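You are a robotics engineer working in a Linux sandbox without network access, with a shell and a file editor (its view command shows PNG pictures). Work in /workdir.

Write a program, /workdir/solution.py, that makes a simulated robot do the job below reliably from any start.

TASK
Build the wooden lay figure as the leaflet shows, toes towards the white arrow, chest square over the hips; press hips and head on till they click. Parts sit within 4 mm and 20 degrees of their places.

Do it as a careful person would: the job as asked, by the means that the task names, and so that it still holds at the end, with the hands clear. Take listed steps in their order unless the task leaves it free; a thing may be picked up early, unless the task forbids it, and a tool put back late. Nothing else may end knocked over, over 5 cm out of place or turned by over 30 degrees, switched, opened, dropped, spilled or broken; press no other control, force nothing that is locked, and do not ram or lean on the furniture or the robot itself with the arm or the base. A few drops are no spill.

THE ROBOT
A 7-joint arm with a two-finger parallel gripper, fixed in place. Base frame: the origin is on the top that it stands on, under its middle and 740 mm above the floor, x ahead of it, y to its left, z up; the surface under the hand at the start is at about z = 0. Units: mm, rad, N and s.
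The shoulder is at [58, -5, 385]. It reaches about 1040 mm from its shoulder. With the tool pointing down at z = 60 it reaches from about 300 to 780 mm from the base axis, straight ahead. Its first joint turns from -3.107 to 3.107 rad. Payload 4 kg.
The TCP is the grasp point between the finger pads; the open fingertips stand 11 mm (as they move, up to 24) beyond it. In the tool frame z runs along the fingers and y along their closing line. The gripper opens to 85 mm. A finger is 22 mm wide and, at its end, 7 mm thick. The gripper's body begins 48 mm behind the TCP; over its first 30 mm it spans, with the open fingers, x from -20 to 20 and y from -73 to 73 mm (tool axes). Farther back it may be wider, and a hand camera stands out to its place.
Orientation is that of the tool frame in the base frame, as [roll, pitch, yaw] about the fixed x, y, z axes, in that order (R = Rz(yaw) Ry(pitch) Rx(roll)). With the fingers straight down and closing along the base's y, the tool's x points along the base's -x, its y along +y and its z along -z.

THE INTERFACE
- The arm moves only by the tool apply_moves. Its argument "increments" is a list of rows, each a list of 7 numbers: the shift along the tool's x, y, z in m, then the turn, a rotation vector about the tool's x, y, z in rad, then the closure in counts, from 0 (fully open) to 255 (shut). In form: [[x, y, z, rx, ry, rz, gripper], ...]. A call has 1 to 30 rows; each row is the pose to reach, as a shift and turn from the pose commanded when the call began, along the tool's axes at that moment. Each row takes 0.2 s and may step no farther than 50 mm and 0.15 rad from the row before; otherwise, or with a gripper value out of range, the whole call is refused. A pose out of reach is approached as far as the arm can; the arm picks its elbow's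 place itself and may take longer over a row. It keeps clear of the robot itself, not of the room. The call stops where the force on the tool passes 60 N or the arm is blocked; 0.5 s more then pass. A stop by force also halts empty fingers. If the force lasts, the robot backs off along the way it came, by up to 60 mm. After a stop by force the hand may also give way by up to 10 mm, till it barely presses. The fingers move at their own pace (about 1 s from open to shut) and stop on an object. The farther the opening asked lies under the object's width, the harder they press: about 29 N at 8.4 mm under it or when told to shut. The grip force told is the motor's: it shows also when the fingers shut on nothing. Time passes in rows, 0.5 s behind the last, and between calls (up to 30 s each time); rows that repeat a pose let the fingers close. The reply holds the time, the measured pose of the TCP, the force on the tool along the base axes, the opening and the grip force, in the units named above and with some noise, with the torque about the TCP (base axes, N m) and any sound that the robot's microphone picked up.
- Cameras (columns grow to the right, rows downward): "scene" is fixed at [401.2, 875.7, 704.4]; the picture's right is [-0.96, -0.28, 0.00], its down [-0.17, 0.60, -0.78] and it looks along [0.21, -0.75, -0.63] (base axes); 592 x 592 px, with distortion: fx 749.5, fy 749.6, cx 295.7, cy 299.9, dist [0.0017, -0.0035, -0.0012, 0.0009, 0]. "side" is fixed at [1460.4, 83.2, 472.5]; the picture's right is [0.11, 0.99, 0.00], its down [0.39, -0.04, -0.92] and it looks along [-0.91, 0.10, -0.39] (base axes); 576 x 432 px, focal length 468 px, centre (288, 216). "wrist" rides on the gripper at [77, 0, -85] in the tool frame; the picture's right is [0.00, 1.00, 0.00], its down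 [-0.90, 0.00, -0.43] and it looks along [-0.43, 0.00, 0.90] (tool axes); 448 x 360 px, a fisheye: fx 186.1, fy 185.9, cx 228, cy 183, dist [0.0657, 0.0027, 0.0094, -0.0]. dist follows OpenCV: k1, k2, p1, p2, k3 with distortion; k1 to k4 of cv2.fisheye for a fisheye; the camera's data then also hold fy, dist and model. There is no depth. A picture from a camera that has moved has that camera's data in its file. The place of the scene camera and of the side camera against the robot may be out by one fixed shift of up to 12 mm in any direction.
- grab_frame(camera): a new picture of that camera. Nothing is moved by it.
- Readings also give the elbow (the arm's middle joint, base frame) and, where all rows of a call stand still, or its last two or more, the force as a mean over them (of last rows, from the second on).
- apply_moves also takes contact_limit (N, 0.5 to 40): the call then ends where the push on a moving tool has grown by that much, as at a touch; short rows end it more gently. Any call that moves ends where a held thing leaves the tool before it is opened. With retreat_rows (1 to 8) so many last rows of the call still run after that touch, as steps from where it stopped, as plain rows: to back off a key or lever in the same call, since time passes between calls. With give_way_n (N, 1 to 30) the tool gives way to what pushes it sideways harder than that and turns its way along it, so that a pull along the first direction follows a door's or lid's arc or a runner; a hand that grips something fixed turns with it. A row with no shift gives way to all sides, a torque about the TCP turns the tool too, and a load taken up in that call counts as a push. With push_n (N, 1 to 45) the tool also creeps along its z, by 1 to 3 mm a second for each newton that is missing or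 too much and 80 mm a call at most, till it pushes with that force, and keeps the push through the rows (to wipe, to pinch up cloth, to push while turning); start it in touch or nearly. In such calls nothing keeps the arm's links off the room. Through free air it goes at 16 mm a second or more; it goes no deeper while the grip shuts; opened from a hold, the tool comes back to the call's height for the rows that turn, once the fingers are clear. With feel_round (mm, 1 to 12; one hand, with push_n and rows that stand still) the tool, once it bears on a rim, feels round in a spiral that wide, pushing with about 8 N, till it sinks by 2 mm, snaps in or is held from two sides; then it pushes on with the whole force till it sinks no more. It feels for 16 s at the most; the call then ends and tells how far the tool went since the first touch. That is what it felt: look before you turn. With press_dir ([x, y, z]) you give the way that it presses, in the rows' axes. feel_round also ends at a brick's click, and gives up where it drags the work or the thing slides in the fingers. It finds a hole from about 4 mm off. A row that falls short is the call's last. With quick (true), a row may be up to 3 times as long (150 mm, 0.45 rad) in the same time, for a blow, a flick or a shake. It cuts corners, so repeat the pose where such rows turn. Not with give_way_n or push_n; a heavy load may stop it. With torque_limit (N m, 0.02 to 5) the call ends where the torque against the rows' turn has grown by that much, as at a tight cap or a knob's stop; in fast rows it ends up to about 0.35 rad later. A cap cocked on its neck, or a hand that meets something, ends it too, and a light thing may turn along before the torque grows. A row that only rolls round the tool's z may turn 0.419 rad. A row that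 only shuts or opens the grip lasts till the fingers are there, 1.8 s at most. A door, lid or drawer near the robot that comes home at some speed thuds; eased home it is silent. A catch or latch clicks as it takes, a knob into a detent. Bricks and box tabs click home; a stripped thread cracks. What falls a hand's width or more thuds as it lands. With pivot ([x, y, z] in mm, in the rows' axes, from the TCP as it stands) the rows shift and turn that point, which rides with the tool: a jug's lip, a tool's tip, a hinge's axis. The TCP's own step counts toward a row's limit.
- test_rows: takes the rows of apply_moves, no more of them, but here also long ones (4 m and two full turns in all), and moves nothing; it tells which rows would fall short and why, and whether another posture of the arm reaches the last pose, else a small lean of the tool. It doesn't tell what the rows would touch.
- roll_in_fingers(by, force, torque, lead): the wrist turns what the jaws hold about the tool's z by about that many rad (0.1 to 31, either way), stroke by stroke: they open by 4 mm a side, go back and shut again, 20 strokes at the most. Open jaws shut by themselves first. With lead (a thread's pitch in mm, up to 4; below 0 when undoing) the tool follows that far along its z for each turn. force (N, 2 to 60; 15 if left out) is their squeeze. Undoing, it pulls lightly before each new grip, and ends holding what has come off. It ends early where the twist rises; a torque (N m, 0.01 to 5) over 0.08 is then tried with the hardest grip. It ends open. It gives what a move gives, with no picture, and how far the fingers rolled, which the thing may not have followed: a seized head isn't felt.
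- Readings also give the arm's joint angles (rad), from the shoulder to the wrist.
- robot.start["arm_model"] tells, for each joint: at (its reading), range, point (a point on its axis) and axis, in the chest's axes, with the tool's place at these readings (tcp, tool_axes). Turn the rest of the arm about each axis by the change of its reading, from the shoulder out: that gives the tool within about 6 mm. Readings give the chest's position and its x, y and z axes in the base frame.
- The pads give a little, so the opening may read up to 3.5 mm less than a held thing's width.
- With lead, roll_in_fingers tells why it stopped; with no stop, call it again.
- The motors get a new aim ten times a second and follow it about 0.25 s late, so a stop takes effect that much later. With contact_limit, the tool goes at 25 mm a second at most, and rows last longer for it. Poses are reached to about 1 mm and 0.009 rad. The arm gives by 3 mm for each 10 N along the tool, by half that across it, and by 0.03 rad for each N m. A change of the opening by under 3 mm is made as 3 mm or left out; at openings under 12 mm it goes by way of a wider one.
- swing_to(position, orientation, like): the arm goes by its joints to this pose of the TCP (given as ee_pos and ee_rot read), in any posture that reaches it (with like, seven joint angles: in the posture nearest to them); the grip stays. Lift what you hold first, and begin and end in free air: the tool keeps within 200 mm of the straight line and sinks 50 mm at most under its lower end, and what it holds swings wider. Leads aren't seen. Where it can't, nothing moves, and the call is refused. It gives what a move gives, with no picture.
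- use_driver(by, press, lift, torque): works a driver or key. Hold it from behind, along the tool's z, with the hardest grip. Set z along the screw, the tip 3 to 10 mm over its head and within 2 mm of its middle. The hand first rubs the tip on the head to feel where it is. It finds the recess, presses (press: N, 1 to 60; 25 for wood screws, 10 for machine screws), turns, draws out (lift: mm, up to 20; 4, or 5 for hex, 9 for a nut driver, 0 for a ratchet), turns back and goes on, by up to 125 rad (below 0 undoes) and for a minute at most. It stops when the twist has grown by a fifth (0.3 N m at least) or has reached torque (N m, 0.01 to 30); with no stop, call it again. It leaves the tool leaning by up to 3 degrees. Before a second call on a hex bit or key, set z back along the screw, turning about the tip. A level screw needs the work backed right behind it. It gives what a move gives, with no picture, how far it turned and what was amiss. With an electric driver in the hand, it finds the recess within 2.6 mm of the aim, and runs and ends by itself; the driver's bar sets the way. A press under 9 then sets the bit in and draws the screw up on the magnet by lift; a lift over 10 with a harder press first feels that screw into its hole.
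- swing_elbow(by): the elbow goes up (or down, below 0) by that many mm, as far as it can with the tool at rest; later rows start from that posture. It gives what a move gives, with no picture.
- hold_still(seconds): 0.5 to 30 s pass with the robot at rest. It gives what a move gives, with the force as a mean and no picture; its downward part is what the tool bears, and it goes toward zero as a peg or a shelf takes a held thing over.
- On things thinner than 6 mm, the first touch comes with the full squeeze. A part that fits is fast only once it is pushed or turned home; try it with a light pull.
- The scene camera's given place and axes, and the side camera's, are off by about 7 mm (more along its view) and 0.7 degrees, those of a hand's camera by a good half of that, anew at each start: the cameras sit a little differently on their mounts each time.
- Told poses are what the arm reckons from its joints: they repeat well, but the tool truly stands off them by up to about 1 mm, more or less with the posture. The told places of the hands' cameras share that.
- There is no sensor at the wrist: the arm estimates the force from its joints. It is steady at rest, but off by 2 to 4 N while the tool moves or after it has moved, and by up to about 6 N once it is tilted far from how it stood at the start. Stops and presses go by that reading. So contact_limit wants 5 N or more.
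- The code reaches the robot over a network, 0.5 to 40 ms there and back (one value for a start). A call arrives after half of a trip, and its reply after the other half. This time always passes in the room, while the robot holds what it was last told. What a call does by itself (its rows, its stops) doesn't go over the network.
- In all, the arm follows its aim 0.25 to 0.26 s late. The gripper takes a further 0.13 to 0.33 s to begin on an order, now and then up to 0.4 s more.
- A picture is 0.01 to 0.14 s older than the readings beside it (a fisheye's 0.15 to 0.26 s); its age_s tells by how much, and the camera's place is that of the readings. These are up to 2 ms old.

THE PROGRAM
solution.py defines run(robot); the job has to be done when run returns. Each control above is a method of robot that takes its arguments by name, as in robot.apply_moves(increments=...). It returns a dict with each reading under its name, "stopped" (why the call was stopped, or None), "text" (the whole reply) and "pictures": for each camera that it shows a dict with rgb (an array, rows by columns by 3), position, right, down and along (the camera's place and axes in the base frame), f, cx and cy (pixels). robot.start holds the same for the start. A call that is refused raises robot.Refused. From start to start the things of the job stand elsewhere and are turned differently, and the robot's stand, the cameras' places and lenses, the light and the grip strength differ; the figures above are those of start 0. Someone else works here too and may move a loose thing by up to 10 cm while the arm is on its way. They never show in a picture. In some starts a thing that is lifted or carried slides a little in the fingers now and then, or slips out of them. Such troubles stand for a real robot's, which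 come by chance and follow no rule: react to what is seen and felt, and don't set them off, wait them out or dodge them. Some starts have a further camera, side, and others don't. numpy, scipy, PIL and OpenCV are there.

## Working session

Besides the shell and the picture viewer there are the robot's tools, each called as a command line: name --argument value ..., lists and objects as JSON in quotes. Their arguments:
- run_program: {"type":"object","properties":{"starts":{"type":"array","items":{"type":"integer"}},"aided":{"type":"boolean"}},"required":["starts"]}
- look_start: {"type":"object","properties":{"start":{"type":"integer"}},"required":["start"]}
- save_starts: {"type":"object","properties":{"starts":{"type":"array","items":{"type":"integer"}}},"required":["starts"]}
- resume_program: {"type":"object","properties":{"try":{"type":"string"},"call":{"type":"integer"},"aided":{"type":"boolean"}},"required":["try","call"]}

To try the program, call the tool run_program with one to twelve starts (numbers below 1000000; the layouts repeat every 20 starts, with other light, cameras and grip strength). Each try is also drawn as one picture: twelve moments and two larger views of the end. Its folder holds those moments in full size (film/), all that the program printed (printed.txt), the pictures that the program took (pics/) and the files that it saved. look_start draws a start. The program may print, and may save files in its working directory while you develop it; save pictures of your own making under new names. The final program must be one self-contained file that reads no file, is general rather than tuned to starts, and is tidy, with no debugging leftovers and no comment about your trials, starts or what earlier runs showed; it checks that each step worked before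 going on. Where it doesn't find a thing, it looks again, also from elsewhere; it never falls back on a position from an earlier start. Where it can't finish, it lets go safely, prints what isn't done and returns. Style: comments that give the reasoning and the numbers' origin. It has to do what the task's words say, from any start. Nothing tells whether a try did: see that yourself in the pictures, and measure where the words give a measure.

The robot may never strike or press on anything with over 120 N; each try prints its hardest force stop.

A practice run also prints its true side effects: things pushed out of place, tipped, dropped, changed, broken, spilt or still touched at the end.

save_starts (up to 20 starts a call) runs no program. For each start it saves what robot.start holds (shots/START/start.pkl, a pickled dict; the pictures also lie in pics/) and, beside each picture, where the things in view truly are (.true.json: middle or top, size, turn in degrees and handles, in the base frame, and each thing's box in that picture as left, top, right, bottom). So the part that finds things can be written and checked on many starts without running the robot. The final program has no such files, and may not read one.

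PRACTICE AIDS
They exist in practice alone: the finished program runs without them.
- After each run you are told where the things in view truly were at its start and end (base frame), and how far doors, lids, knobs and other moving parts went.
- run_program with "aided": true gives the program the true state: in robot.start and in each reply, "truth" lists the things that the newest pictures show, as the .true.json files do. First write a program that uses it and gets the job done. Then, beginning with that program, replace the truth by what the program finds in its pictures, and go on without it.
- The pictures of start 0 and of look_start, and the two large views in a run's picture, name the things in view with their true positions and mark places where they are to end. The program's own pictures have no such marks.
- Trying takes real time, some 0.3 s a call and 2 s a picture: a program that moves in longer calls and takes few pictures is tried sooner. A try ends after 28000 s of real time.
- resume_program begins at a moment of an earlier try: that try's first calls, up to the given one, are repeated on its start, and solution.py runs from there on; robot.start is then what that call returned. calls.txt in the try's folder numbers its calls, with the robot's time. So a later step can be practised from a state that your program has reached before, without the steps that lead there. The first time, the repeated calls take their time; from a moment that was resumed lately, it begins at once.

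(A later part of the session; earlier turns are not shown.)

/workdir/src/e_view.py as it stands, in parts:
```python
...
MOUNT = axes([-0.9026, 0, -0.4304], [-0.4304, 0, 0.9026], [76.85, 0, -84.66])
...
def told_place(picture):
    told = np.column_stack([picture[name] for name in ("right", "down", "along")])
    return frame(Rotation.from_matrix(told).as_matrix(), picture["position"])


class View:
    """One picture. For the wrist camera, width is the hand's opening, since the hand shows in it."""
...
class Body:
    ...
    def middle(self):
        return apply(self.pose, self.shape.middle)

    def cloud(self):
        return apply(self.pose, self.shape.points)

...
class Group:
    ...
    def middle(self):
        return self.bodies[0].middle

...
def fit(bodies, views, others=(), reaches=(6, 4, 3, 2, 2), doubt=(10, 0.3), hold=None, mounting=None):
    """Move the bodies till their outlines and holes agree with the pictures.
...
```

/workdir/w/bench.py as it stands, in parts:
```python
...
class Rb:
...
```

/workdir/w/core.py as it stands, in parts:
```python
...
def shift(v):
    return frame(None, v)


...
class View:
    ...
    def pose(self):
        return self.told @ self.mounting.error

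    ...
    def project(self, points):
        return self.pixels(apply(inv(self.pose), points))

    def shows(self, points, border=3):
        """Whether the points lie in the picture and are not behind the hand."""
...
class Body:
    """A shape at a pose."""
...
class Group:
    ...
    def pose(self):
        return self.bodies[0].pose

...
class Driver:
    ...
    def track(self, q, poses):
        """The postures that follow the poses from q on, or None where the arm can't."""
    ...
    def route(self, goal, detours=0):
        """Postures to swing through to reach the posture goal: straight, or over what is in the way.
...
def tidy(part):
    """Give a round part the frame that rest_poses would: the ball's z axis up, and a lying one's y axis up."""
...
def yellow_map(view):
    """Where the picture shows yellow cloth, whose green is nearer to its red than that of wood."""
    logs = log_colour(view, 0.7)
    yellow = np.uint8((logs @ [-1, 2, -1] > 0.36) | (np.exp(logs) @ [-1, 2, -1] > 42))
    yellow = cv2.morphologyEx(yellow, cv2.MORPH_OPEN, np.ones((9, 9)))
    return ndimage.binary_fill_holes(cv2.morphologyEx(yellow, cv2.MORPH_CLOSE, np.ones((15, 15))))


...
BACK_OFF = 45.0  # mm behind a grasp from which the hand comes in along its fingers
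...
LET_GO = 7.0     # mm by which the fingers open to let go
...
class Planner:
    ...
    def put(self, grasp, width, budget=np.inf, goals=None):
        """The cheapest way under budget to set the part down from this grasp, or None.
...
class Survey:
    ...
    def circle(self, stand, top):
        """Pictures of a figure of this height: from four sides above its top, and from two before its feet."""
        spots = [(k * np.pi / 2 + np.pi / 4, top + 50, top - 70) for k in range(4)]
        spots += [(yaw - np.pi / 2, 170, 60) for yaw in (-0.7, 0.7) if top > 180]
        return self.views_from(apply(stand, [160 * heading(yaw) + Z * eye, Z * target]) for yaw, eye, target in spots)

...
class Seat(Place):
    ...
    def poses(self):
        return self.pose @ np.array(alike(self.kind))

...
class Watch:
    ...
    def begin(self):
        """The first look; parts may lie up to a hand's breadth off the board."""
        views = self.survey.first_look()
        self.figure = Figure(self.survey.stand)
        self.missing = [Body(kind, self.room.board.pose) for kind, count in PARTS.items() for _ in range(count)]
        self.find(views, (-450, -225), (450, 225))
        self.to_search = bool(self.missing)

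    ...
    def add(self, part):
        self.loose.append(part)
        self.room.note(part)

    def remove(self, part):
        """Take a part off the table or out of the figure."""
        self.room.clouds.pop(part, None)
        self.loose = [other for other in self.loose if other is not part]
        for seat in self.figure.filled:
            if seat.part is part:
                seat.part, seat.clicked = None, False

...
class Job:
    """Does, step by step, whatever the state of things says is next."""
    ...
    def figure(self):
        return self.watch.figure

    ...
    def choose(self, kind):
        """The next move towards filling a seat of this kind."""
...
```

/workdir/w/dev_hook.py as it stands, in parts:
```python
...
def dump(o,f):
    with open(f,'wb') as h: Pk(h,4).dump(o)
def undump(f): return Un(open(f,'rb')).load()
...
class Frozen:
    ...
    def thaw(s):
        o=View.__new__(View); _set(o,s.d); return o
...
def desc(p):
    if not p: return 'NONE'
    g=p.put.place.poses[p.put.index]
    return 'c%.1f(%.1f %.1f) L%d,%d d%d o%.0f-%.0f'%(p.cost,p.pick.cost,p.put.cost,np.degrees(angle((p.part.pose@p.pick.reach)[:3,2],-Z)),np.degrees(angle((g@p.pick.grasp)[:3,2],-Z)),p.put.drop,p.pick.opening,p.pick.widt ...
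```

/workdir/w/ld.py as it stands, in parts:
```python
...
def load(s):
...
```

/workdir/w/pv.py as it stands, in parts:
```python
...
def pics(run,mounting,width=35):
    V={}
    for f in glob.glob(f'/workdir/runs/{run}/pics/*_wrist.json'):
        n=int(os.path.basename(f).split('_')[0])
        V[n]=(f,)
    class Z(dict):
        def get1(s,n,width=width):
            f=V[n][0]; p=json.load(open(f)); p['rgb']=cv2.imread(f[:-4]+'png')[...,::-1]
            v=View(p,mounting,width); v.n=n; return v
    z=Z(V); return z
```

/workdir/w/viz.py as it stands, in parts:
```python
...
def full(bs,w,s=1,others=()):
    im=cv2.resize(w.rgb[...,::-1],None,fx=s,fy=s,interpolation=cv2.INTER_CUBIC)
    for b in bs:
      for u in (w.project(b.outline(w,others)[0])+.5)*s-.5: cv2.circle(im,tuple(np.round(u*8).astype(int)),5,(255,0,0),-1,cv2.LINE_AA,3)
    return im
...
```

run_program --starts '[147,159,144,130]' --aided true

```text
start 147: the program ran to its end; ended at 91 s after 62 calls; force stops 0; side effects: none; picture: runs/032_start147/film.png
truly, at the start (base frame, mm): figure shin middle [441.0, 57.0, 40.0], turned -29.0 degrees; figure thigh middle [648.0, 73.0, 10.0], turned -76.0 degrees; figure shin middle [363.0, 329.0, 40.0], turned -168.0 degrees; figure thigh middle [385.0, 461.0, 37.0], turned -86.0 degrees; figure waist ball middle [564.0, 32.0, 8.0], turned 139.0 degrees; figure chest middle [581.0, 334.0, 34.0], turned -109.0 degrees; figure arm middle [378.0, 662.0, 15.0], turned 83.0 degrees; figure arm middle [488.0, 555.0, 15.0], turned -116.0 degrees; figure hips middle [663.0, 174.0, 11.0], turned 46.0 degrees; figure head middle [486.0, 605.0, 21.0], turned 50.0 degrees; lay figure leaflet middle [173.0, 414.0, 133.0],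 turned 82.0 degrees; figure stand middle [465.0, 370.0, 80.0], turned 90.0 degrees; lay figure board middle [485.0, 370.0, 55.0], turned 90.0 degrees
truly, at the end (base frame, mm): figure shin middle [441.0, 57.0, 40.0], turned -29.0 degrees; figure thigh middle [648.0, 73.0, 10.0], turned -76.0 degrees; figure shin middle [363.0, 329.0, 40.0], turned -168.0 degrees; figure thigh middle [385.0, 461.0, 37.0], turned -86.0 degrees; figure waist ball middle [564.0, 32.0, 8.0], turned 139.0 degrees; figure chest middle [581.0, 334.0, 34.0], turned -109.0 degrees; figure arm middle [378.0, 662.0, 15.0], turned 83.0 degrees; figure arm middle [488.0, 555.0, 15.0], turned -116.0 degrees; figure hips middle [663.0, 174.0, 11.0], turned 46.0 degrees; figure head middle [486.0, 605.0, 21.0], turned 50.0 degrees; lay figure board middle [485.0, 370.0, 55.0], turned 90.0 degrees; figure stand middle [465.0, 370.0, 80.0], turned 90.0 degrees; folded yellow t-shirt middle [320.0, 850.0, 37.0], turned 91.0 degrees; folded yellow t-shirt middle [310.0, 846.0, 16.0], turned 89.0 degrees; shirt board middle [315.0, 845.0, 3.0], turned 90.0 degrees
10

start 159: the program ran to its end; ended at 95 s after 62 calls; force stops 0; side effects: none; picture: runs/032_start159/film.png
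truly, at the start (base frame, mm): figure shin middle [753.0, 72.0, 40.0], turned 57.0 degrees; figure thigh middle [698.0, -60.0, 37.0], turned 28.0 degrees; figure shin middle [566.0, -73.0, 40.0], turned -68.0 degrees; figure thigh middle [604.0, 293.0, 28.0], turned 104.0 degrees; figure waist ball middle [739.0, -37.0, 17.0], turned 124.0 degrees; figure chest middle [689.0, 126.0, 34.0], turned -150.0 degrees; figure arm middle [476.0, 374.0, 15.0], turned 15.0 degrees; figure arm middle [543.0, 370.0, 6.0], turned -142.0 degrees; figure hips middle [735.0, -195.0, 14.0], turned -130.0 degrees; figure head middle [391.0, 368.0, 21.0], turned 41.0 degrees; lay figure leaflet middle [382.0, -139.0, 133.0], turned 142.0 degrees; figure stand middle [562.0, 96.0, 80.0], turned 135.0 degrees; lay figure board middle [576.0, 110.0, 55.0], turned 135.0 degrees
truly, at the end (base frame, mm): figure shin middle [753.0, 72.0, 40.0], turned 57.0 degrees; figure thigh middle [698.0, -60.0, 37.0], turned 28.0 degrees; figure shin middle [566.0, -73.0, 40.0], turned -68.0 degrees; figure thigh middle [604.0, 293.0, 28.0], turned 104.0 degrees; figure waist ball middle [739.0, -37.0, 17.0], turned 124.0 degrees; figure chest middle [689.0, 126.0, 34.0], turned -150.0 degrees; figure arm middle [476.0, 374.0, 15.0], turned 15.0 degrees; figure arm middle [543.0, 370.0, 6.0], turned -142.0 degrees; figure hips middle [735.0, -195.0, 14.0], turned -130.0 degrees; figure head middle [391.0, 368.0, 21.0], turned 41.0 degrees; lay figure board middle [576.0, 110.0, 55.0], turned 135.0 degrees; figure stand middle [562.0, 96.0, 80.0], turned 135.0 degrees; folded yellow t-shirt middle [120.0, 332.0, 37.0], turned 136.0 degrees; folded yellow t-shirt middle [116.0, 322.0, 16.0],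 turned 134.0 degrees; shirt board middle [120.0, 325.0, 3.0], turned 135.0 degrees
10

start 144: the program ran to its end; ended at 94 s after 61 calls; force stops 0; side effects: none; picture: runs/032_start144/film.png
truly, at the start (base frame, mm): figure shin middle [684.0, -166.0, 40.0], turned -167.0 degrees; figure thigh middle [818.0, 51.0, 37.0], turned 33.0 degrees; figure shin middle [211.0, 214.0, 9.0], turned 10.0 degrees; figure thigh middle [402.0, 129.0, 37.0], turned -87.0 degrees; figure waist ball middle [859.0, -57.0, 17.0], turned 33.0 degrees; figure chest middle [620.0, 234.0, 34.0], turned -165.0 degrees; figure arm middle [505.0, 363.0, 20.0], turned -92.0 degrees; figure arm middle [475.0, 371.0, 13.0], turned 104.0 degrees; figure hips middle [733.0, -12.0, 19.0], turned -130.0 degrees; figure head middle [318.0, 356.0, 12.0], turned 150.0 degrees; figure stand middle [562.0, 96.0, 80.0], turned 135.0 degrees; lay figure leaflet middle [397.0, -144.0, 133.0], turned 143.0 degrees; lay figure board middle [576.0, 110.0, 55.0], turned 135.0 degrees
truly, at the end (base frame, mm): figure shin middle [684.0, -166.0, 40.0], turned -167.0 degrees; figure thigh middle [818.0, 51.0, 37.0], turned 33.0 degrees; figure shin middle [211.0, 214.0, 9.0], turned 10.0 degrees; figure thigh middle [402.0, 129.0, 37.0], turned -87.0 degrees; figure waist ball middle [859.0, -57.0, 17.0], turned 33.0 degrees; figure chest middle [620.0, 234.0, 34.0], turned -165.0 degrees; figure arm middle [505.0, 363.0, 20.0], turned -92.0 degrees; figure arm middle [475.0, 371.0, 13.0], turned 104.0 degrees; figure hips middle [733.0, -12.0, 19.0], turned -130.0 degrees; figure head middle [318.0, 356.0, 12.0], turned 150.0 degrees; lay figure board middle [576.0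, 110.0, 55.0], turned 135.0 degrees; figure stand middle [562.0, 96.0, 80.0], turned 135.0 degrees; folded yellow t-shirt middle [120.0, 332.0, 37.0], turned 136.0 degrees; folded yellow t-shirt middle [116.0, 322.0, 16.0], turned 134.0 degrees; shirt board middle [120.0, 325.0, 3.0], turned 135.0 degrees
10

start 130: the program ran to its end; ended at 90 s after 61 calls; force stops 0; side effects: none; picture: runs/032_start130/film.png
truly, at the start (base frame, mm): figure shin middle [661.0, 198.0, 9.0], turned -178.0 degrees; figure thigh middle [532.0, 176.0, 37.0], turned -12.0 degrees; figure shin middle [493.0, 507.0, 40.0], turned 121.0 degrees; figure thigh middle [632.0, 515.0, 28.0], turned -31.0 degrees; figure waist ball middle [582.0, 66.0, 17.0], turned -133.0 degrees; figure chest middle [566.0, 315.0, 34.0], turned -111.0 degrees; figure arm middle [381.0, 578.0, 15.0], turned 102.0 degrees; figure arm middle [465.0, 716.0, 6.0], turned -85.0 degrees; figure hips middle [386.0, 200.0, 19.0], turned 144.0 degrees; figure head middle [501.0, 665.0, 21.0], turned -161.0 degrees; figure stand middle [465.0, 370.0, 80.0], turned 90.0 degrees; lay figure board middle [485.0, 370.0, 55.0], turned 90.0 degrees; yellow t-shirt middle [314.0, -101.0, 32.0], its own corners (two of the hem, then the upper outer ends) [[300.0, -16.0, 2.0], [318.0, -93.0, 1.0], [216.0, -149.0, 1.0], [388.0, -44.0, 1.0]], the middle of its top edge [287.0, -191.0, 2.0], 21% lying open
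truly, at the end (base frame, mm): figure shin middle [661.0, 198.0, 9.0], turned -178.0 degrees; figure thigh middle [532.0, 176.0, 37.0], turned -12.0 degrees; figure shin middle [493.0, 507.0, 40.0], turned 121.0 degrees; figure thigh middle [632.0, 515.0, 28.0], turned -31.0 degrees; figure waist ball middle [582.0, 66.0, 17.0], turned -133.0 degrees; figure chest middle [566.0, 315.0, 34.0], turned -111.0 degrees; figure arm middle [381.0, 578.0, 15.0], turned 102.0 degrees; figure arm middle [465.0, 716.0, 6.0], turned -85.0 degrees; figure hips middle [386.0, 200.0, 19.0], turned 144.0 degrees; figure head middle [501.0, 665.0, 21.0], turned -161.0 degrees; lay figure board middle [485.0, 370.0, 55.0], turned 90.0 degrees; figure stand middle [465.0, 370.0, 80.0], turned 90.0 degrees; folded yellow t-shirt middle [320.0, 850.0, 37.0], turned 91.0 degrees; folded yellow t-shirt middle [310.0, 846.0, 16.0], turned 89.0 degrees; shirt board middle [315.0, 845.0, 3.0], turned 90.0 degrees
10
```

```bash
cd /workdir/w; export OMP_NUM_THREADS=1 OPENBLAS_NUM_THREADS=1; cat > sim2.py <<'E'
from bench import *
def setq(d,q,width=None):
    d.reading=dict(d.reading,**{'joint angles':q}); 
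    if width is not None: d.reading['gripper_width']=width
def sim(name,job,keep=True):
    w=job.watch; d=job.driver; out=[]; t0=time.time(); ok=False
    for i in range(24):
        seat=next((s for s in job.figure.seats if not s.part),None)
        if not seat: ok=True; break
        if keep: dump(job,f'bench/g{name}.pkl')
        try: p=job.choose(seat.kind)
        except Trouble as e:
            out.append('FAIL %s'%e); break
        setq(d,d.joints,p.pick.opening)
        if d.route(p.pick.posture,300) is None: out.append('NOROUTE pick '+seat.kind)
        tool=p.part.pose@p.pick.reach
        q=d.track(p.pick.posture,[tool,shift(Z*p.lift)@tool])
        w.remove(p.part); d.load=Body(p.part.kind,inv(p.pick.grasp)); setq(d,q[-1],p.pick.width)
        if d.route(p.put.posture,300) is None: out.append('NOROUTE put '+seat.kind)
        d.load=None
        low=shift(Z*p.put.drop)@p.put.place.poses[p.put.index]@p.pick.grasp
        q=d.track(p.put.posture,[low,low@shift(-BACK_OFF*Z)]); setq(d,q[-1],p.pick.width+LET_GO)
        to=isinstance(p.put.place,Seat); ds=desc(p).split()
        if to: w.seat(p.part,p.put.place); job.unrest=0
        else: p.part.pose=p.put.place.poses[p.put.index]; w.add(tidy(p.part))
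        if p.cost>6 or 'skew' in ds[4]: out.append('%s%s %.1f %s o%s'%(p.part.kind,'' if to else '>B',p.cost,ds[2],ds[4][1:]))
    print(name,'ok' if ok else 'BAD','%.0fs'%(time.time()-t0),i,' | '.join(out),flush=True)
if __name__=='__main__':
    for run in sys.argv[1:]:
        for f in sorted(glob.glob(f'/workdir/runs/{run}*/ck0.pkl')): sim(re.findall(r'start(\d+)',f)[0],undump(f))
E
(python sim2.py 032_start144 032_start130 > /tmp/s1.txt 2>&1 &); python sim2.py 032_start147 032_start159; sleep 30; cat /tmp/s1.txt
cat > top.py <<'E'
from bench import *
def top(job,c,r=160,s=2.5,extra=()):
    im=np.full((int(2*r*s),int(2*r*s),3),255,np.uint8)
    for n,cl in job.room.clouds.items():
        for p in cl[np.argsort(cl[:,2])]:
            u=((p[0]-c[0]+r)*s,(c[1]+r-p[1])*s); h=min(255,p[2]*3)
            cv2.circle(im,(int(u[0]),int(u[1])),3 if n=='cloth' else 1,(0,255-h,255) if n=='cloth' else (255-h,0,h*.6),-1)
    for p in extra: cv2.circle(im,(int((p[0]-c[0]+r)*s),int((c[1]+r-p[1])*s)),2,(0,160,0),-1)
    return im
if __name__=='__main__':
    cv2.imwrite('a.png',np.hstack([top(undump('/workdir/runs/032_start159/ck0.pkl'),(735,-215),120),top(undump('/workdir/runs/032_start147/ck0.pkl'),(378,662),120)]))
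E
python top.py
```

```text
147 BAD 37s 11 FAIL there is no way to take the arm
159 BAD 20s 4 FAIL there is no way to take the hips
144 ok 59s 13 arm>B 6.0 L29,1 o41-33 | arm 7.0 L21,75 o33-28
```

View /workdir/w/a.png

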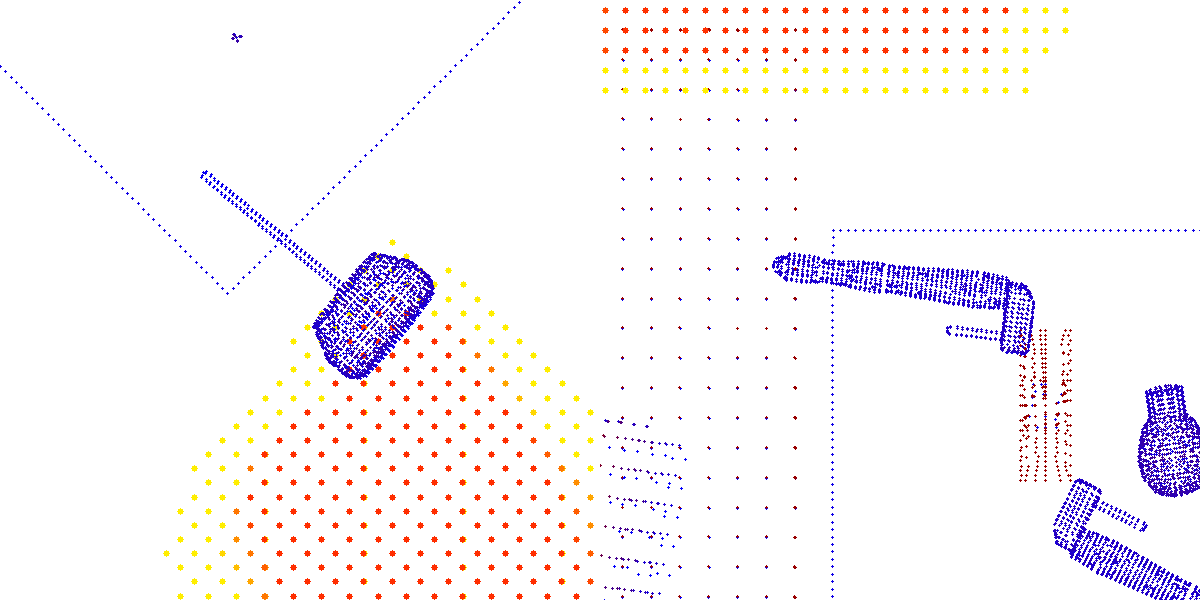

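```bash
cd /workdir; sed -n 1,165p src/m_job.py | sed -n '1,110p'; grep -n "def find_leaflet" -A48 src/h_find.py; ls runs/031_start147/pics | grep png | head -30 | tr '\n' ' '; ls runs | tr '\n' ' ' | tail -c 1900
```

```text
# --------------------------------------------------------------------------
# Knowing where things are
# --------------------------------------------------------------------------

# Shifts of the tool (its own axes) from which a second and a third picture may be taken.
GLANCES = grid([-30, 0, 30], [-55, -30, 0, 30, 55], [0, -30, -60])


class Watch:
    """Keeps track of the stand and the parts: those in the figure, the loose ones and the missing ones."""

    def __init__(self, driver):
        self.driver, self.room, self.survey = driver, driver.room, Survey(driver)
        self.figure, self.loose, self.missing = None, [], []
        self.hints = []  # where missing parts were last seen, or seem to be
        # What has to be looked at before the work can go on.
        self.to_search = self.to_review = self.stand_lost = False

    @property
    def bodies(self):
        return self.loose + self.figure.bodies + [self.survey.holder, self.survey.leaflet]

    def begin(self):
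        """The first look; parts may lie up to a hand's breadth off the board."""
        views = self.survey.first_look()
        self.figure = Figure(self.survey.stand)
        self.missing = [Body(kind, self.room.board.pose) for kind, count in PARTS.items() for _ in range(count)]
        self.find(views, (-450, -225), (450, 225))
        self.to_search = bool(self.missing)

    def sharpness(self, tool, points):
        """How well a picture with the tool at this pose would tell where the points are: a 3 x 3 weight."""
        view, load = self.driver.view.moved(tool), self.driver.load
        seen = view.shows(points, 12)
        if load:
            seen[seen] = ~Body(load.kind, tool @ load.pose).hides(view.eye, points[seen])
        rays = points[seen] - view.eye
        rays /= np.sum(rays ** 2, 1, keepdims=True)
        return np.sum(rays ** 2) * np.eye(3) - rays.T @ rays

    def stereo(self, bodies):
        """Three pictures of the bodies: from the two places near by that add most, and last from where the tool is."""
        driver, views = self.driver, []
        home, points = driver.aim @ driver.drift, self.room.points()
        margin = min(5, 0.7 * driver.clearance(home, points))
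        subject = np.vstack([thin(body.cloud(), body.shape.radius / 3) for body in bodies])
        tools = [shift(Z * rise) @ home @ shift(offset) for offset in GLANCES for rise in (0, 30)]
        options = [(tool, self.sharpness(tool, subject)) for tool in tools]
        known = self.sharpness(home, subject) + 1e-6 * np.eye(3)
        while options and len(views) < 2:
            tool, weight = options.pop(int(np.argmin([np.trace(inv(known + weight)) for _, weight in options])))
            if driver.can_glide([(driver.tool, tool), (home, tool)], points, margin):
                driver.glide(tool)
                views.append(driver.look())
                known = known + weight
        driver.glide(home)
        return views + [driver.look()]

    def add(self, part):
        self.loose.append(part)
        self.room.note(part)

    def remove(self, part):
        """Take a part off the table or out of the figure."""
        self.room.clouds.pop(part, None)
        self.loose = [other for other in self.loose if other is not part]
        for seat in self.figure.filled:
            if seat.part is part:
                seat.part, seat.clicked = None, False

    def lose(self, part):
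        note("LOST", part.kind)
        self.remove(part)
        self.missing.append(part)
        self.hints, self.to_search = self.hints + [part.middle], True

    def roll_call(self, views):
        """Check the loose parts that the pictures show from near by; those that have gone are missing."""
        for part in self.loose[:]:
            near = [view for view in views if np.linalg.norm(view.eye - part.middle) < 330]
            probe = Body(part.kind, part.pose)
            match = fit([probe], near, [body for body in self.bodies if body is not part], (3, 2, 2), (1.5, 0.05))[0]
            if probe.seen > 20 and match < 0.75: note("  roll", part.kind, len(near), match, probe.seen)
            if probe.seen > 20 and match < 0.4:
                self.lose(part)

    def follow_figure(self, views):
        """See where the figure stands and how its chest is turned; after a turn, the place is found once more."""
        chest = self.figure.chest
        for _ in range(2):
            self.stand_lost, turned = not self.figure.follow(views, self.bodies), chest.turned
            self.room.note(*self.figure.bodies)
            if self.stand_lost:
                raise Trouble("the stand is not where it was")
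            if chest.part:
                self.examine(chest, views)
            if abs(chest.turned - turned) < chest.twist:
                return

    def examine(self, seat, views, highest=0.0):
        best = self.figure.examine(seat, views, self.bodies, highest)
        self.room.note(*self.figure.bodies)
        return best

    def find(self, views, low, high):
        """Look for the missing parts in a box (low and high x and y in the board's frame)."""
        wanted = [part.kind for part in self.missing]
        found, guesses = find_parts(views, self.room.board, low, high, wanted, self.bodies)
        for part in found:
            note("found", part.kind, part.match, part.middle, part.pose[2, :3])
84:def find_leaflet(views, board):
85-    """The leaflet behind the board: the leaning sheet whose margin is whiter than what lies round it."""
86-    rim = np.vstack([grid(np.linspace(-200, 200, 9), [0]), grid([-210, 210], np.linspace(0.05, 0.9, 5)),
87-                     grid(np.linspace(-200, 200, 5), [1])])
88-    out = np.column_stack([np.trunc(rim[:, 0] / 210), np.trunc(2 * rim[:, 1] - 1)])
89-    face = np.array([X, [0, 139, 265]])
90-    blues = [log_colour(view, 0.8)[..., 2] for view in views]
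91-    # Places are (x, y, yaw) in the board's frame: first all behind the board, then finely round the best.
92-    coarse = grid(np.arange(-300, 301, 15), np.arange(-100, 121, 10), np.arange(-0.5, 0.51, 0.05))
93-    fine = grid(np.arange(-20, 21, 4), np.arange(-16, 17, 4), np.arange(-0.08, 0.081, 0.016))
94-    best = np.array([0, 220, 0])
95-    for reach, steps in ((14.0, coarse), (6.0, fine)):
96-        places = best + steps
97-        score = 0
98-        cos, sin = np.cos(places[:, 2:]), np.sin(places[:, 2:])
99-        sides = []
100-        for side in (-reach, reach):
101-            x, y, z = ((rim + side * out * [1, 1 / 300]) @ face).T
102-            sides.append(apply(board.pose, np.stack([places[:, :1] + cos * x - sin * y,
103-                                                     places[:, 1:2] + sin * x + cos * y, z + 0 * cos], -1)))
104-        for view, blue in zip(views, blues):
105-            step = on_picture(view, blue, sides[0]) - on_picture(view, blue, sides[1])
106-            score = score + np.clip(np.nan_to_num(step), -0.5, 0.5).sum(1)
107-        best = places[score.argmax()]
108-    return Body("leaflet", board.pose @ shift([*best[:2], 0]) @ turn(Z * best[2]))
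109-
110-
000_scene.png 000_side.png 000_wrist.png 003_wrist.png 005_scene.png 008_wrist.png 012_wrist.png 016_wrist.png 024_wrist.png 032_wrist.png 037_wrist.png 042_wrist.png 045_wrist.png 049_wrist.png 052_wrist.png 056_wrist.png 061_wrist.png 064_wrist.png 068_wrist.png 071_wrist.png 075_wrist.png 081_wrist.png 086_wrist.png 089_wrist.png 092_wrist.png 101_wrist.png 105_wrist.png 109_wrist.png 112_wrist.png 115_wrist.png 002_start14 003_start14 004_start14 005_start0 005_start1 006_start22 006_start24 006_start27 006_start30 006_start32 006_start39 007_start39 008_start39 009_start30 009_start39 010_start30 011_start30 011_start39 012_start30 013_start30 014_start0 014_start1 014_start22 014_start27 014_start30 014_start39 015_start40 015_start41 015_start43 015_start44 015_start47 015_start48 016_start25 016_start26 016_start29 016_start31 016_start33 016_start34 016_start35 016_start36 016_start37 016_start38 016_start52 017_start61 017_start62 017_start64 017_start67 017_start70 017_start71 017_start72 017_start74 017_start77 017_start78 017_start79 018_start80 018_start83 018_start84 018_start85 018_start86 018_start88 018_start89 018_start91 018_start93 018_start95 018_start96 019_start100 019_start101 019_start102 019_start103 019_start104 019_start105 019_start106 019_start107 019_start108 019_start109 020_start103 020_start106 025_start103 025_start106 026_start110 026_start111 026_start112 026_start113 026_start114 026_start115 026_start117 026_start118 026_start119 027_start114 027_start115 027_start117 028_start114 028_start115 028_start117 028_start95 029_start120 029_start121 029_start122 029_start123 029_start124 029_start125 029_start126 029_start127 029_start128 029_start129 030_start130 030_start131 030_start132 030_start133 030_start134 030_start135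 030_start136 030_start137 030_start138 030_start139 031_start141 031_start142 031_start144 031_start147 031_start150 031_start155 031_start156 031_start159 031_start170 031_start190 032_start130 032_start144 032_start147 032_start159 
```

```bash
cd /workdir/w; export OMP_NUM_THREADS=1 OPENBLAS_NUM_THREADS=1; mkdir -p sv; cat > rp.py <<'E'
# replays the first look of a run from its pictures
from bench import *
import json
def pic(f):
    p=json.load(open(f)); p['rgb']=np.ascontiguousarray(cv2.imread(f[:-4]+'png')[...,::-1]); return p
class Replay(Driver):
    def setup(s,run):
        fs=sorted(glob.glob(f'/workdir/runs/{run}/pics/*_wrist.json'),key=lambda f:int(os.path.basename(f).split('_')[0]))[1:]
        s.files=fs; s.scenef=sorted(glob.glob(f'/workdir/runs/{run}/pics/*_scene.json'))[1]; s.skipped=0
    def glide(s,*a,**k): return False
    def go_to_any(s,choices,tries=12):
        eye=(choices[0][1]@MOUNT)[:3,3]
        return np.linalg.norm(eye-json.load(open(s.files[0]))['position'])<25
    def look(s,camera='wrist'):
        if camera!='wrist': return View(pic(s.scenef),s.mountings[camera])
        s.view=View(pic(s.files.pop(0)),s.mountings[camera],85.0); return s.view
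def replay(run):
    n=int(run.split('start')[1]); st=pickle.load(open(f'/workdir/shots/{n%20}/start.pkl','rb'))
    job=Job(Rb(st)); d=job.driver; d.__class__=Replay; d.setup(run)
    job.watch.begin(); d.__class__=Driver; d.view=None
    return job
def truth(n):
    T={}
    for f in glob.glob(f'/workdir/shots/*/pics/*.true.json')+glob.glob(f'/workdir/shots/*/*.true.json'):
        m=int(f.split('/')[3])
        if m%20==n%20:
            j=json.load(open(f))
            for t in (j if isinstance(j,list) else j.get('things',[])):
                if 'leaflet' in t['name']: return t
def report(n,job):
    w=job.watch; sv=w.survey; cl=job.room.clouds['cloth']
    m=fit([Body('leaflet',sv.leaflet.pose)],sv.views,reaches=(2,),hold=standing)[0]
    near=[(p.kind,int(cKDTree(cl).query(p.cloud())[0].min())) for p in w.loose] if len(cl) else []
    print(n,n%20,len(sv.views),'STRIP' if 'strip' in job.room.clouds else '','leaf %.2f'%m,np.round(sv.leaflet.middle[:2]),'cloth',len(cl),[x for x in near if x[1]<25],[p.kind for p in w.missing],flush=True)
if __name__=='__main__':
    runs={}
    for r in sorted(os.listdir('/workdir/runs')):
        if r[:3] in('016','017','018','019','026','029','030','031'): runs[int(r.split('start')[1])]=r
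    for n in sorted(runs)[int(sys.argv[1])::2]:
        if os.path.exists(f'sv/{n}.pkl'): continue
        try: job=replay(runs[n]); dump(job,f'sv/{n}.pkl'); report(n,job)
        except Exception as e: print(n,'ERR',repr(e),flush=True)
E
python - <<'E'
from rp import *
t=time.time(); job=replay('031_start147'); report(147,job); print(time.time()-t)
dump(job,'sv/147.pkl')
E
ls -la sv; df -h /workdir | tail -1; grep -n "def leaflet\|\"leaflet\"" ../src/d_shape.py; grep -n "^def fit" -A75 ../src/e_view.py
```

```text
147 7 17 STRIP leaf 0.70 [172. 415.] cloth 3366 [] []
28.331732511520386
total 7752
drwxr-xr-x 2 agent agent    4096 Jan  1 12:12 .
drwxr-xr-x 4 agent agent    4096 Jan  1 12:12 ..
-rw-r--r-- 1 agent agent 7927507 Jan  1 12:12 147.pkl
/dev/vda        252G   12G   70G  14% /
165:    "leaflet": Shape([Loft("white", [(0, 210, 96, 96), (265, 210, 2, 141)], 200, sides=8)], step=12),
244:def fit(bodies, views, others=(), reaches=(6, 4, 3, 2, 2), doubt=(10, 0.3), hold=None, mounting=None):
245-    """Move the bodies till their outlines and holes agree with the pictures.
246-
247-    doubt (mm, rad) is how far off the present poses may be. hold(body) may give further rows
248-    (slopes against the body's shift and turn, and the miss), such as that it rests on the table.
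249-    With a mounting, that camera's error is fitted too. Gives each body's share of matched outline.
250-    """
251-    first = [body.pose for body in bodies]
252-    size = 7 * len(bodies) + 6
253-    for reach in reaches:
254-        slopes, misses, weights, tallies = [np.zeros((0, size))], [[]], [[]], np.zeros((len(bodies), 2))
255-        for i, body in enumerate(bodies):
256-            for view in views:
257-                rows, tally = body.measure(view, others, reach)
258-                tallies[i] += tally
259-                g = pixel_slopes(view, rows)
260-                J = np.zeros((len(rows), size))
261-                J[:, 7 * i:7 * i + 7] = np.hstack([g, np.cross(rows[:, :3] - body.middle, g), rows[:, 7:]])
262-                if view.mounting is mounting:
263-                    R = view.pose[:3, :3]
264-                    J[:, -6:] = -np.hstack([g @ R, np.cross(rows[:, :3] - view.eye, g) @ R])
265-                slopes.append(J), misses.append(rows[:, 5]), weights.append(rows[:, 6])
266-        J, miss, weight = map(np.concatenate, (slopes, misses, weights))
267-        A, b = np.zeros((size, size)), np.zeros(size)
268-        for i, body in enumerate(bodies):
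269-            own = slice(7 * i, 7 * i + 6)
270-            back = np.concatenate([apply(first[i], body.shape.middle) - body.middle, rotvec(first[i] @ inv(body.pose))])
271-            rows = np.column_stack([np.eye(6), back]) / np.repeat(doubt, 3)[:, None]
272-            if hold:
273-                rows = np.vstack([rows, hold(body)])
274-            A[own, own], b[own] = rows[:, :6].T @ rows[:, :6], rows[:, :6].T @ rows[:, 6]
275-            # Blur and shading make outlines look 0.3 mm too wide or narrow, which must not pass for distance.
276-            A[own.stop, own.stop] = 0.3 ** -2
277-        A[-6:, -6:] = np.diag(np.repeat([5.0, 0.01], 3) ** -2)
278-        step = np.zeros(size)
279-        for scale in np.geomspace(reach, max(0.5, reach / 5), 6):
280-            w = weight / (1 + ((miss - J @ step) / scale) ** 2) ** 2
281-            step = np.linalg.solve(A + J.T @ (J * w[:, None]), b + J.T @ (miss * w))
282-        for body, move in zip(bodies, step[:-6].reshape(-1, 7)):
283-            body.pose = shift(move[:3]) @ turn(move[3:6], body.middle) @ body.pose
284-        if mounting:
285-            mounting.error = mounting.error @ shift(step[-6:-3]) @ turn(step[-3:])
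286-    for body, tally in zip(bodies, tallies):
287-        body.seen = tally[1]
288-    return tallies[:, 0] / np.maximum(tallies[:, 1], 1)
289-
290-
```

```bash
cd /workdir/w; export OMP_NUM_THREADS=1 OPENBLAS_NUM_THREADS=1; cp core.py core_old.py; (python rp.py 0 > /tmp/r0.txt 2>&1 &); (python rp.py 1 > /tmp/r1.txt 2>&1 &); sleep 570; cat /tmp/r0.txt /tmp/r1.txt | wc -l
```

```text
50
```

```bash
cd /workdir/w; sleep 560; cat /tmp/r0.txt /tmp/r1.txt | wc -l; pgrep -f rp.py
```

```text
81
```

```bash
cd /workdir/w; cat /tmp/r0.txt /tmp/r1.txt | sort -k2,2n -k1,1n | sed 's/leaf //; s/cloth //; s/\[\] \[\]//; s/  */ /g'
```

```text
80 0 17 0.77 [ 383. -111.] 3724 
100 0 17 0.78 [ 381. -113.] 3932 
120 0 17 0.83 [ 381. -113.] 3582 
61 1 17 0.73 [170. 356.] 2869 
101 1 17 0.72 [169. 357.] 3012 
121 1 17 0.78 [169. 357.] 3359 
141 1 17 0.71 [168. 360.] 2949 
62 2 17 0.77 [191. 359.] 2864 
102 2 17 0.79 [192. 360.] 3090 
122 2 17 0.87 [191. 359.] 2983 
142 2 17 0.78 [189. 358.] 3052 
83 3 17 0.81 [178. 372.] 3068 
103 3 17 0.79 [180. 371.] 3382 
123 3 17 0.80 [178. 372.] 2965 
64 4 17 0.66 [ 396. -147.] 3729 [('shin', 13)] []
84 4 17 0.83 [ 396. -145.] 3642 [('shin', 13)] ['shin']
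104 4 17 0.80 [ 396. -145.] 3692 [('shin', 13)] []
124 4 17 0.87 [ 396. -146.] 3555 [('shin', 13)] []
144 4 17 0.80 [ 397. -145.] 3096 [('shin', 13)] []
25 5 17 0.80 [ 395. -190.] 3038 [('hips', 1), ('arm', 6)] []
85 5 17 0.83 [ 398. -190.] 3101 [('hips', 1), ('arm', 6)] []
105 5 17 0.72 [ 397. -189.] 3096 [('hips', 1), ('arm', 5)] []
125 5 17 0.63 [ 396. -189.] 3214 [('hips', 1), ('arm', 6)] []
26 6 17 0.78 [195. 329.] 3117 
86 6 17 0.47 [196. 333.] 3067 
106 6 17 0.64 [193. 330.] 3193 
126 6 17 0.80 [196. 330.] 3124 
67 7 17 0.84 [174. 414.] 2952 
107 7 17 0.47 [168. 415.] 3321 
127 7 17 0.74 [173. 415.] 3230 
88 8 17 0.68 [181. 346.] 3253 [('hips', 1)] []
108 8 17 0.72 [184. 347.] 3203 [('hips', 1)] []
128 8 17 0.75 [182. 351.] 3146 [('hips', 1)] []
29 9 17 0.85 [180. 386.] 3226 
89 9 17 0.78 [178. 386.] 3182 
109 9 17 0.48 [176. 387.] 3898 
129 9 17 0.78 [180. 385.] 3212 
70 10 17 0.57 [166. 370.] 2937 
110 10 17 0.55 [165. 370.] 3335 
130 10 17 0.72 [167. 371.] 2928 
150 10 17 0.77 [165. 370.] 2924 
170 10 17 0.82 [167. 370.] 3015 
190 10 17 0.82 [166. 371.] 3069 
31 11 17 0.81 [115. 479.] 3168 
71 11 17 0.75 [114. 477.] 3166 
91 11 17 0.77 [115. 476.] 3584 
111 11 17 0.73 [114. 478.] 3240 
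131 11 17 0.80 [115. 481.] 3335 
52 12 17 0.79 [ 416. -138.] 2868 
72 12 17 0.83 [ 416. -140.] 3268 
112 12 17 0.79 [ 418. -141.] 3367 
132 12 17 0.76 [ 417. -139.] 3376 
33 13 17 0.66 [ 392. -160.] 3447 
93 13 17 0.47 [338. -58.] 3347 
113 13 17 0.76 [ 392. -159.] 3430 
133 13 17 0.68 [ 393. -158.] 3590 
34 14 17 0.84 [142. 375.] 2466 
74 14 17 0.84 [140. 376.] 2162 
114 14 17 0.77 [140. 375.] 2340 
134 14 17 0.77 [140. 375.] 2822 
35 15 17 0.85 [162. 396.] 3156 
95 15 17 0.77 [161. 397.] 3258 
115 15 17 0.63 [161. 401.] 3557 
135 15 17 0.71 [160. 397.] 2917 
155 15 17 0.80 [161. 395.] 3015 
36 16 17 0.80 [179. 363.] 2943 [('arm', 16)] []
96 16 17 0.76 [181. 362.] 3164 [('arm', 15)] []
136 16 17 0.77 [182. 361.] 2943 [('arm', 14)] []
156 16 17 0.84 [181. 363.] 3212 [('arm', 15)] []
37 17 17 0.81 [169. 387.] 3110 [('thigh', 11)] []
77 17 17 0.86 [167. 386.] 3190 [('thigh', 8)] []
117 17 17 0.82 [170. 385.] 3006 [('thigh', 8)] []
137 17 17 0.81 [169. 387.] 2892 [('thigh', 8)] []
38 18 17 0.76 [ 487. -151.] 3005 
78 18 17 0.80 [ 488. -150.] 3779 
118 18 17 0.67 [ 487. -151.] 3352 
138 18 17 0.69 [ 487. -150.] 3625 
79 19 17 0.72 [ 383. -138.] 3185 [('hips', 0)] []
119 19 17 0.82 [ 381. -140.] 3051 [('hips', 0)] []
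139 19 17 0.86 [ 382. -139.] 3338 [('hips', 0)] []
159 19 17 0.56 [ 380. -139.] 2967 [('hips', 0)] []
```

```bash
cd /workdir/w; export OMP_NUM_THREADS=1 OPENBLAS_NUM_THREADS=1; cat > cl.py <<'E'
from rp import *
def vs(job): 
    sv=job.watch.survey; sv.views=[v.thaw() if isinstance(v,Frozen) else v for v in sv.views]; return sv.views
def tile(job,kind,k=3):
    V=vs(job)[3:]; cl=job.room.clouds['cloth']
    p=min((p for p in job.watch.loose if p.kind==kind),key=lambda p:cKDTree(cl).query(p.middle)[0])
    V=sorted((v for v in V if v.shows(p.middle[None],12)[0]),key=lambda v:np.linalg.norm(v.eye-p.middle))[:k]; out=[]
    for v in V:
        c=np.round(v.project(p.middle)); s=2.2; o=c-70; M=np.float32([[s,0,-o[0]*s],[0,s,-o[1]*s]])
        im=cv2.warpAffine(v.rgb[...,::-1].copy(),M,(308,308),flags=cv2.INTER_CUBIC)
        y=cv2.warpAffine(np.uint8(yellow_map(v)),M,(308,308))
        cv2.drawContours(im,cv2.findContours(y,cv2.RETR_LIST,cv2.CHAIN_APPROX_NONE)[0],-1,(255,0,0),1)
        out.append(im)
    return out
if __name__=='__main__':
    rows=[np.hstack(tile(undump(f'sv/{n}.pkl'),k,4)) for n,k in((159,'hips'),(125,'hips'),(128,'hips'))]
    W=max(r.shape[1] for r in rows)
    cv2.imwrite('a.png',np.vstack([np.pad(r,((0,0),(0,W-r.shape[1]),(0,0))) for r in rows]))
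E
python cl.py; grep -n "def hides" -A22 ../src/*.py | cut -d- -f3-; grep -n "def on_picture" -A12 ../src/*.py | cut -d- -f3-;  sed -n 104,168p ../src/m_job.py
```

```text
../src/d_shape.py:43:    def hides(self, eye, points, colours):
        """Whether the solid stands before the points; or behind those of its own wood, where no edge shows."""
        rays = unit(points - eye)
        nearest = rays @ (self.middle - eye)
        close = np.linalg.norm(eye + nearest[:, None] * rays - self.middle, axis=1) < self.radius
        hit = np.zeros(len(points), bool)
        if close.any():
            same = np.logical_and(self.colour in WOODS, np.asarray(colours) == self.colour)
            farthest = np.where(same, np.inf, np.linalg.norm(points - eye, axis=1) - 1.5)[close, None]
            depth = nearest[close, None] + span(-self.radius, self.radius, max(2.5, self.radius / 30))
            within = self.inside(eye + depth[..., None] * rays[close, None])
            hit[close] = (within & (depth > 0) & (depth < farthest)).any(1)
        return hit

    def outline(self, eye, step):
        """Points of the outline as seen from eye, about step rad apart, with their outward normals."""
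        normals, corners = self.normals.reshape(-1, 3), self.mesh.reshape(-1, 3)
        facing = np.sum(normals * (eye - self.middles.reshape(-1, 3)), 1) > 0
        a, b, left, right = self.edges[facing[self.edges[:, 2]] != facing[self.edges[:, 3]]].T
        length = np.concatenate([[0], np.cumsum(angle(corners[a] - eye, corners[b] - eye))])
        along = np.interp(np.arange(step / 2, length[-1], step), length, np.arange(len(length)))
        i = along.astype(int)
        edge = corners[b[i]] - corners[a[i]]

../src/d_shape.py:100:    def hides(self, eye, points, colours):
        return np.any([loft.hides(eye, points, colours) for loft in self.lofts], 0)

    def outline(self, eye, step):
        """The edges that show from eye, about step rad apart: points, outward normals, and each point's colour."""
        found = []
        for loft in [*self.lofts, *self.marks]:
            points, normals = loft.outline(eye, step)
            free = ~self.hides(eye, points + 0.8 * normals, loft.colour)
            found.append((points[free], normals[free], np.full(free.sum(), loft.colour)))
        return [np.concatenate(column) for column in zip(*found)]


def block(colour, low, high):
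    half, middle = np.subtract(high, low) / 2, np.add(high, low) / 2
    return Loft(colour, [(-half[2], *half[:2]), (half[2], *half[:2])], 200, shift(middle), sides=8)


def rod(low, high, x=0.0, y=0.0):
    return Loft("steel", [(low, 1.2), (low + 1, 1.8), (high - 1, 1.8), (high, 1.2)], place=shift([x, y, 0]), sides=12)


# All sizes were measured on calibrated close-ups. A part's frame is the one that it has in the

../src/e_view.py:165:    def hides(self, eye, points, colours=""):
        back = inv(self.pose)
        return self.shape.hides(apply(back, eye), apply(back, points), colours)

    def outline(self, view, others=()):
        """The visible outline in a picture, a point to every 2 px: points, outward normals, and each point's colour."""
        points, normals, colours = self.shape.outline(apply(inv(self.pose), view.eye), 2 / view.focal[0])
        points, normals = apply(self.pose, points), normals @ self.pose[:3, :3].T
        seen = view.shows(points)
        for other in [*others, *view.carried]:
            if other is not self:
                seen[seen] = ~other.hides(view.eye, points[seen] + normals[seen], colours[seen])
        return points[seen], normals[seen], colours[seen]

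    def measure(self, view, others, reach):
        """Compare the body with a picture.

        Gives rows of (point, direction in the picture, miss along it in px, weight, px by which it
        shifts if the body swells by 1 mm), and how much of the outline has an edge within a pixel.
        """
        points, normals, colours = self.outline(view, others)
        if len(points) < 8:
            return np.zeros((0, 8)), (0, 0)
../src/h_find.py:9:def on_picture(view, image, points):
    """The image's values where the points show; NaN outside the picture and where the hand is."""
    uv = view.project(points)
    cols, rows = np.moveaxis(np.round(uv).astype(int), -1, 0)
    height, width = image.shape[:2]
    inside = (cols >= 0) & (cols < width) & (rows >= 0) & (rows < height)
    cols, rows = cols * inside, rows * inside
    values = image[rows, cols].astype(np.float32)
    values[~(inside & view.open_field()[rows, cols])] = np.nan
    return values


def find_board(views):

    def find(self, views, low, high):
        """Look for the missing parts in a box (low and high x and y in the board's frame)."""
        wanted = [part.kind for part in self.missing]
        found, guesses = find_parts(views, self.room.board, low, high, wanted, self.bodies)
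        for part in found:
            note("found", part.kind, part.match, part.middle, part.pose[2, :3])
            self.missing.remove(next(other for other in self.missing if other.kind == part.kind))
            self.add(part)
        self.hints = [guess.middle for guess in guesses]

    def search(self):
        """Look for the missing parts: round where each was last seen, then over the board, then over the whole table.

        Each wide look is followed by close ones at the places that were nearly convincing.
        """
        if any(np.linalg.norm(spot[:2] - self.figure.stand.pose[:2, 3]) < DISC_RADIUS for spot in self.hints):
            self.review()
        for length, back, front in (None, None, None), (350, 105, -125), (525, 200, -200):
            if self.missing and length:
                views = self.survey.overview(length, back, front)
                self.roll_call(views)
                self.find(views, (-length - 100, front - 100), (length + 100, back + 150))
            for spot in self.hints:
                if self.missing:
                    views, local = self.survey.around(spot * [1, 1, 0]), apply(inv(self.room.board.pose), spot)[:2]
                    self.roll_call(views)
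                    self.find(views, local - 150, local + 150)
        self.to_search, self.hints = False, []

    def find_stand(self):
        views = self.survey.around(self.figure.stand.pose[:3, 3])
        if not self.figure.follow(views, self.bodies):
            Group(self.figure.bodies).pose = find_stand(views, self.room.board).pose
        self.follow_figure(views)

    def review(self):
        """Look at the figure from all sides, and check every part in it."""
        figure = self.figure
        top = max(body.cloud()[:, 2].max() for body in figure.bodies)
        views = self.survey.circle(figure.stand.pose, top)
        note("REVIEW", len(views))
        for _ in range(2):  # the parts' turns and the figure's place are found by turns
            self.follow_figure(views)
            fits = [(seat, self.examine(seat, views)) for seat in figure.filled]
        for seat, best in fits:
            # A part that has clicked, or that bears another, is there whatever the pictures say.
            sure = seat.clicked or seat.kind not in ("arm", figure.filled[-1].kind)
            if best.match < 0.45 and best.seen > 60 and not sure:
                self.lose(seat.part)
        # A part that is missed may be in its seat after all.
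        for part in self.missing[:]:
            for seat in figure.vacant(part.kind):
                best = self.examine(seat, views)
                if part in self.missing and best.match > 0.75 and best.seen > 60:
                    self.missing.remove(part)
                    self.seat(part, seat)
        self.to_review = False

    def seat(self, part, seat):
        seat.part = part
        self.figure.arrange()
        self.room.note(*self.figure.bodies)
```

View /workdir/w/a.png

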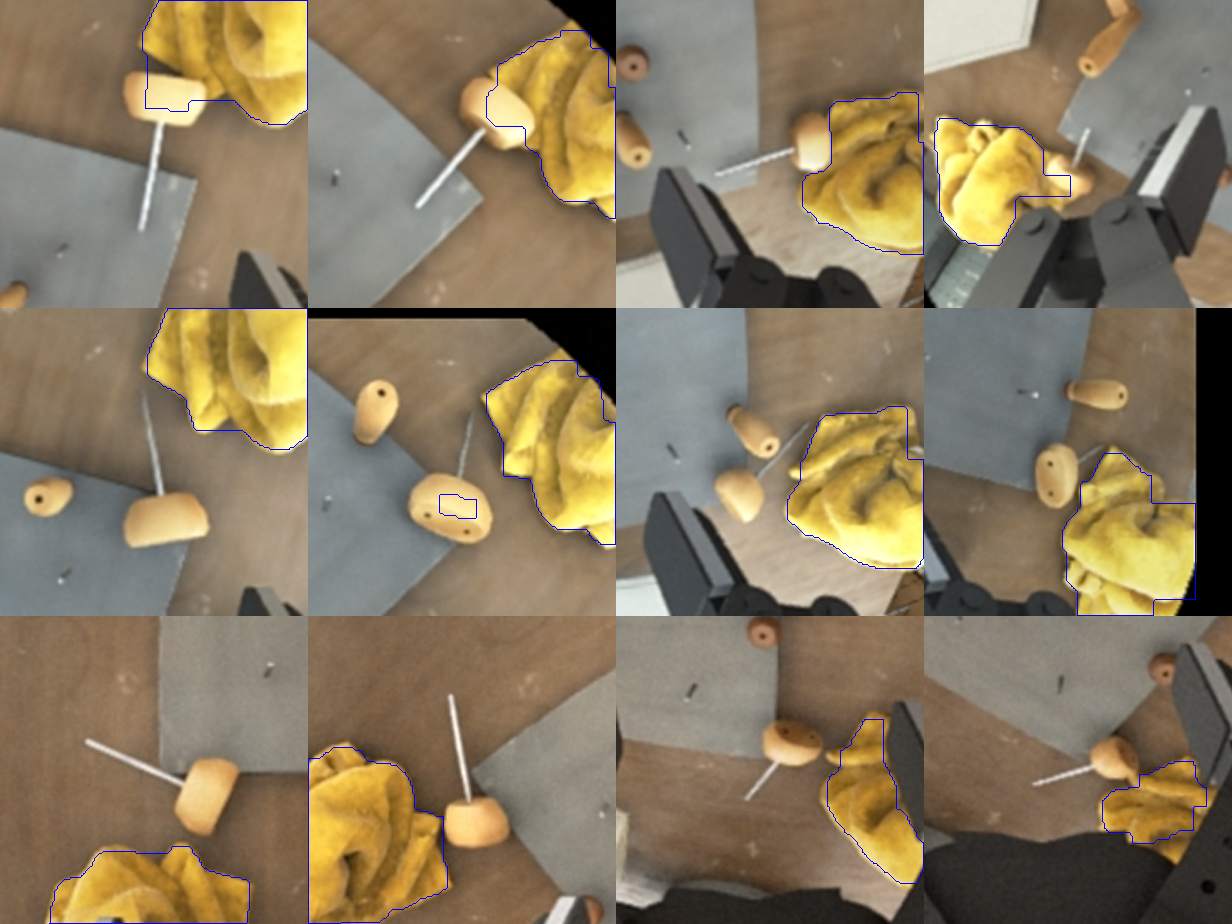

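```bash
cd /workdir; cat > solution.py <<'E'
def run(robot):
    r=robot.start
    print({k:r[k] for k in ('joint angles','elbow','ee_pos','ee_rot','gripper_width')})
E
```

```text
(no output)
```

resume_program --try "031_start144" --call 363 --aided true

```text
start 144: the program ran to its end; ended at 518 s after 0 calls; force stops 0; side effects: none; picture: runs/033_start144/film.png
truly, at the start (base frame, mm): figure shin middle [684.0, -166.0, 40.0], turned -167.0 degrees; figure thigh middle [818.0, 51.0, 37.0], turned 33.0 degrees; figure shin middle [211.0, 214.0, 9.0], turned 10.0 degrees; figure thigh middle [402.0, 129.0, 37.0], turned -87.0 degrees; figure waist ball middle [859.0, -57.0, 17.0], turned 33.0 degrees; figure chest middle [620.0, 234.0, 34.0], turned -165.0 degrees; figure arm middle [505.0, 363.0, 20.0], turned -92.0 degrees; figure arm middle [475.0, 371.0, 13.0], turned 104.0 degrees; figure hips middle [733.0, -12.0, 19.0], turned -130.0 degrees; figure head middle [318.0, 356.0, 12.0], turned 150.0 degrees; figure stand middle [562.0, 96.0, 80.0], turned 135.0 degrees; lay figure leaflet middle [397.0, -144.0, 133.0], turned 143.0 degrees; lay figure board middle [576.0, 110.0, 55.0], turned 135.0 degrees
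truly, at the end (base frame, mm): figure shin middle [579.0, 94.0, 56.0], turned 135.0 degrees; figure thigh middle [553.0, 104.0, 115.0], turned -177.0 degrees; figure shin middle [560.0, 112.0, 56.0], turned 136.0 degrees; figure thigh middle [571.0, 86.0, 115.0], turned 48.0 degrees; figure waist ball middle [859.0, -57.0, 17.0], turned 33.0 degrees; figure chest middle [620.0, 234.0, 34.0], turned -165.0 degrees; figure arm middle [505.0, 363.0, 20.0], turned -92.0 degrees; figure arm middle [475.0, 371.0, 13.0], turned 104.0 degrees; figure hips middle [562.0, 96.0, 194.0], turned 134.0 degrees; figure head middle [318.0, 356.0, 12.0], turned 150.0 degrees; figure stand middle [562.0, 96.0, 80.0], turned 135.0 degrees; lay figure board middle [576.0, 110.0, 55.0], turned 135.0 degrees; lay figure leaflet middle [397.0, -144.0, 133.0], turned 143.0 degrees
{'joint angles': [-1.133, 1.279, -0.958, 2.248, 0.782, -0.267, 0.805], 'elbow': [223.1, -366.9, 510.2], 'ee_pos': [528.7, 58.1, 180.5], 'ee_rot': [-3.129, -1.087, 0.819], 'gripper_width': 38.1}
```

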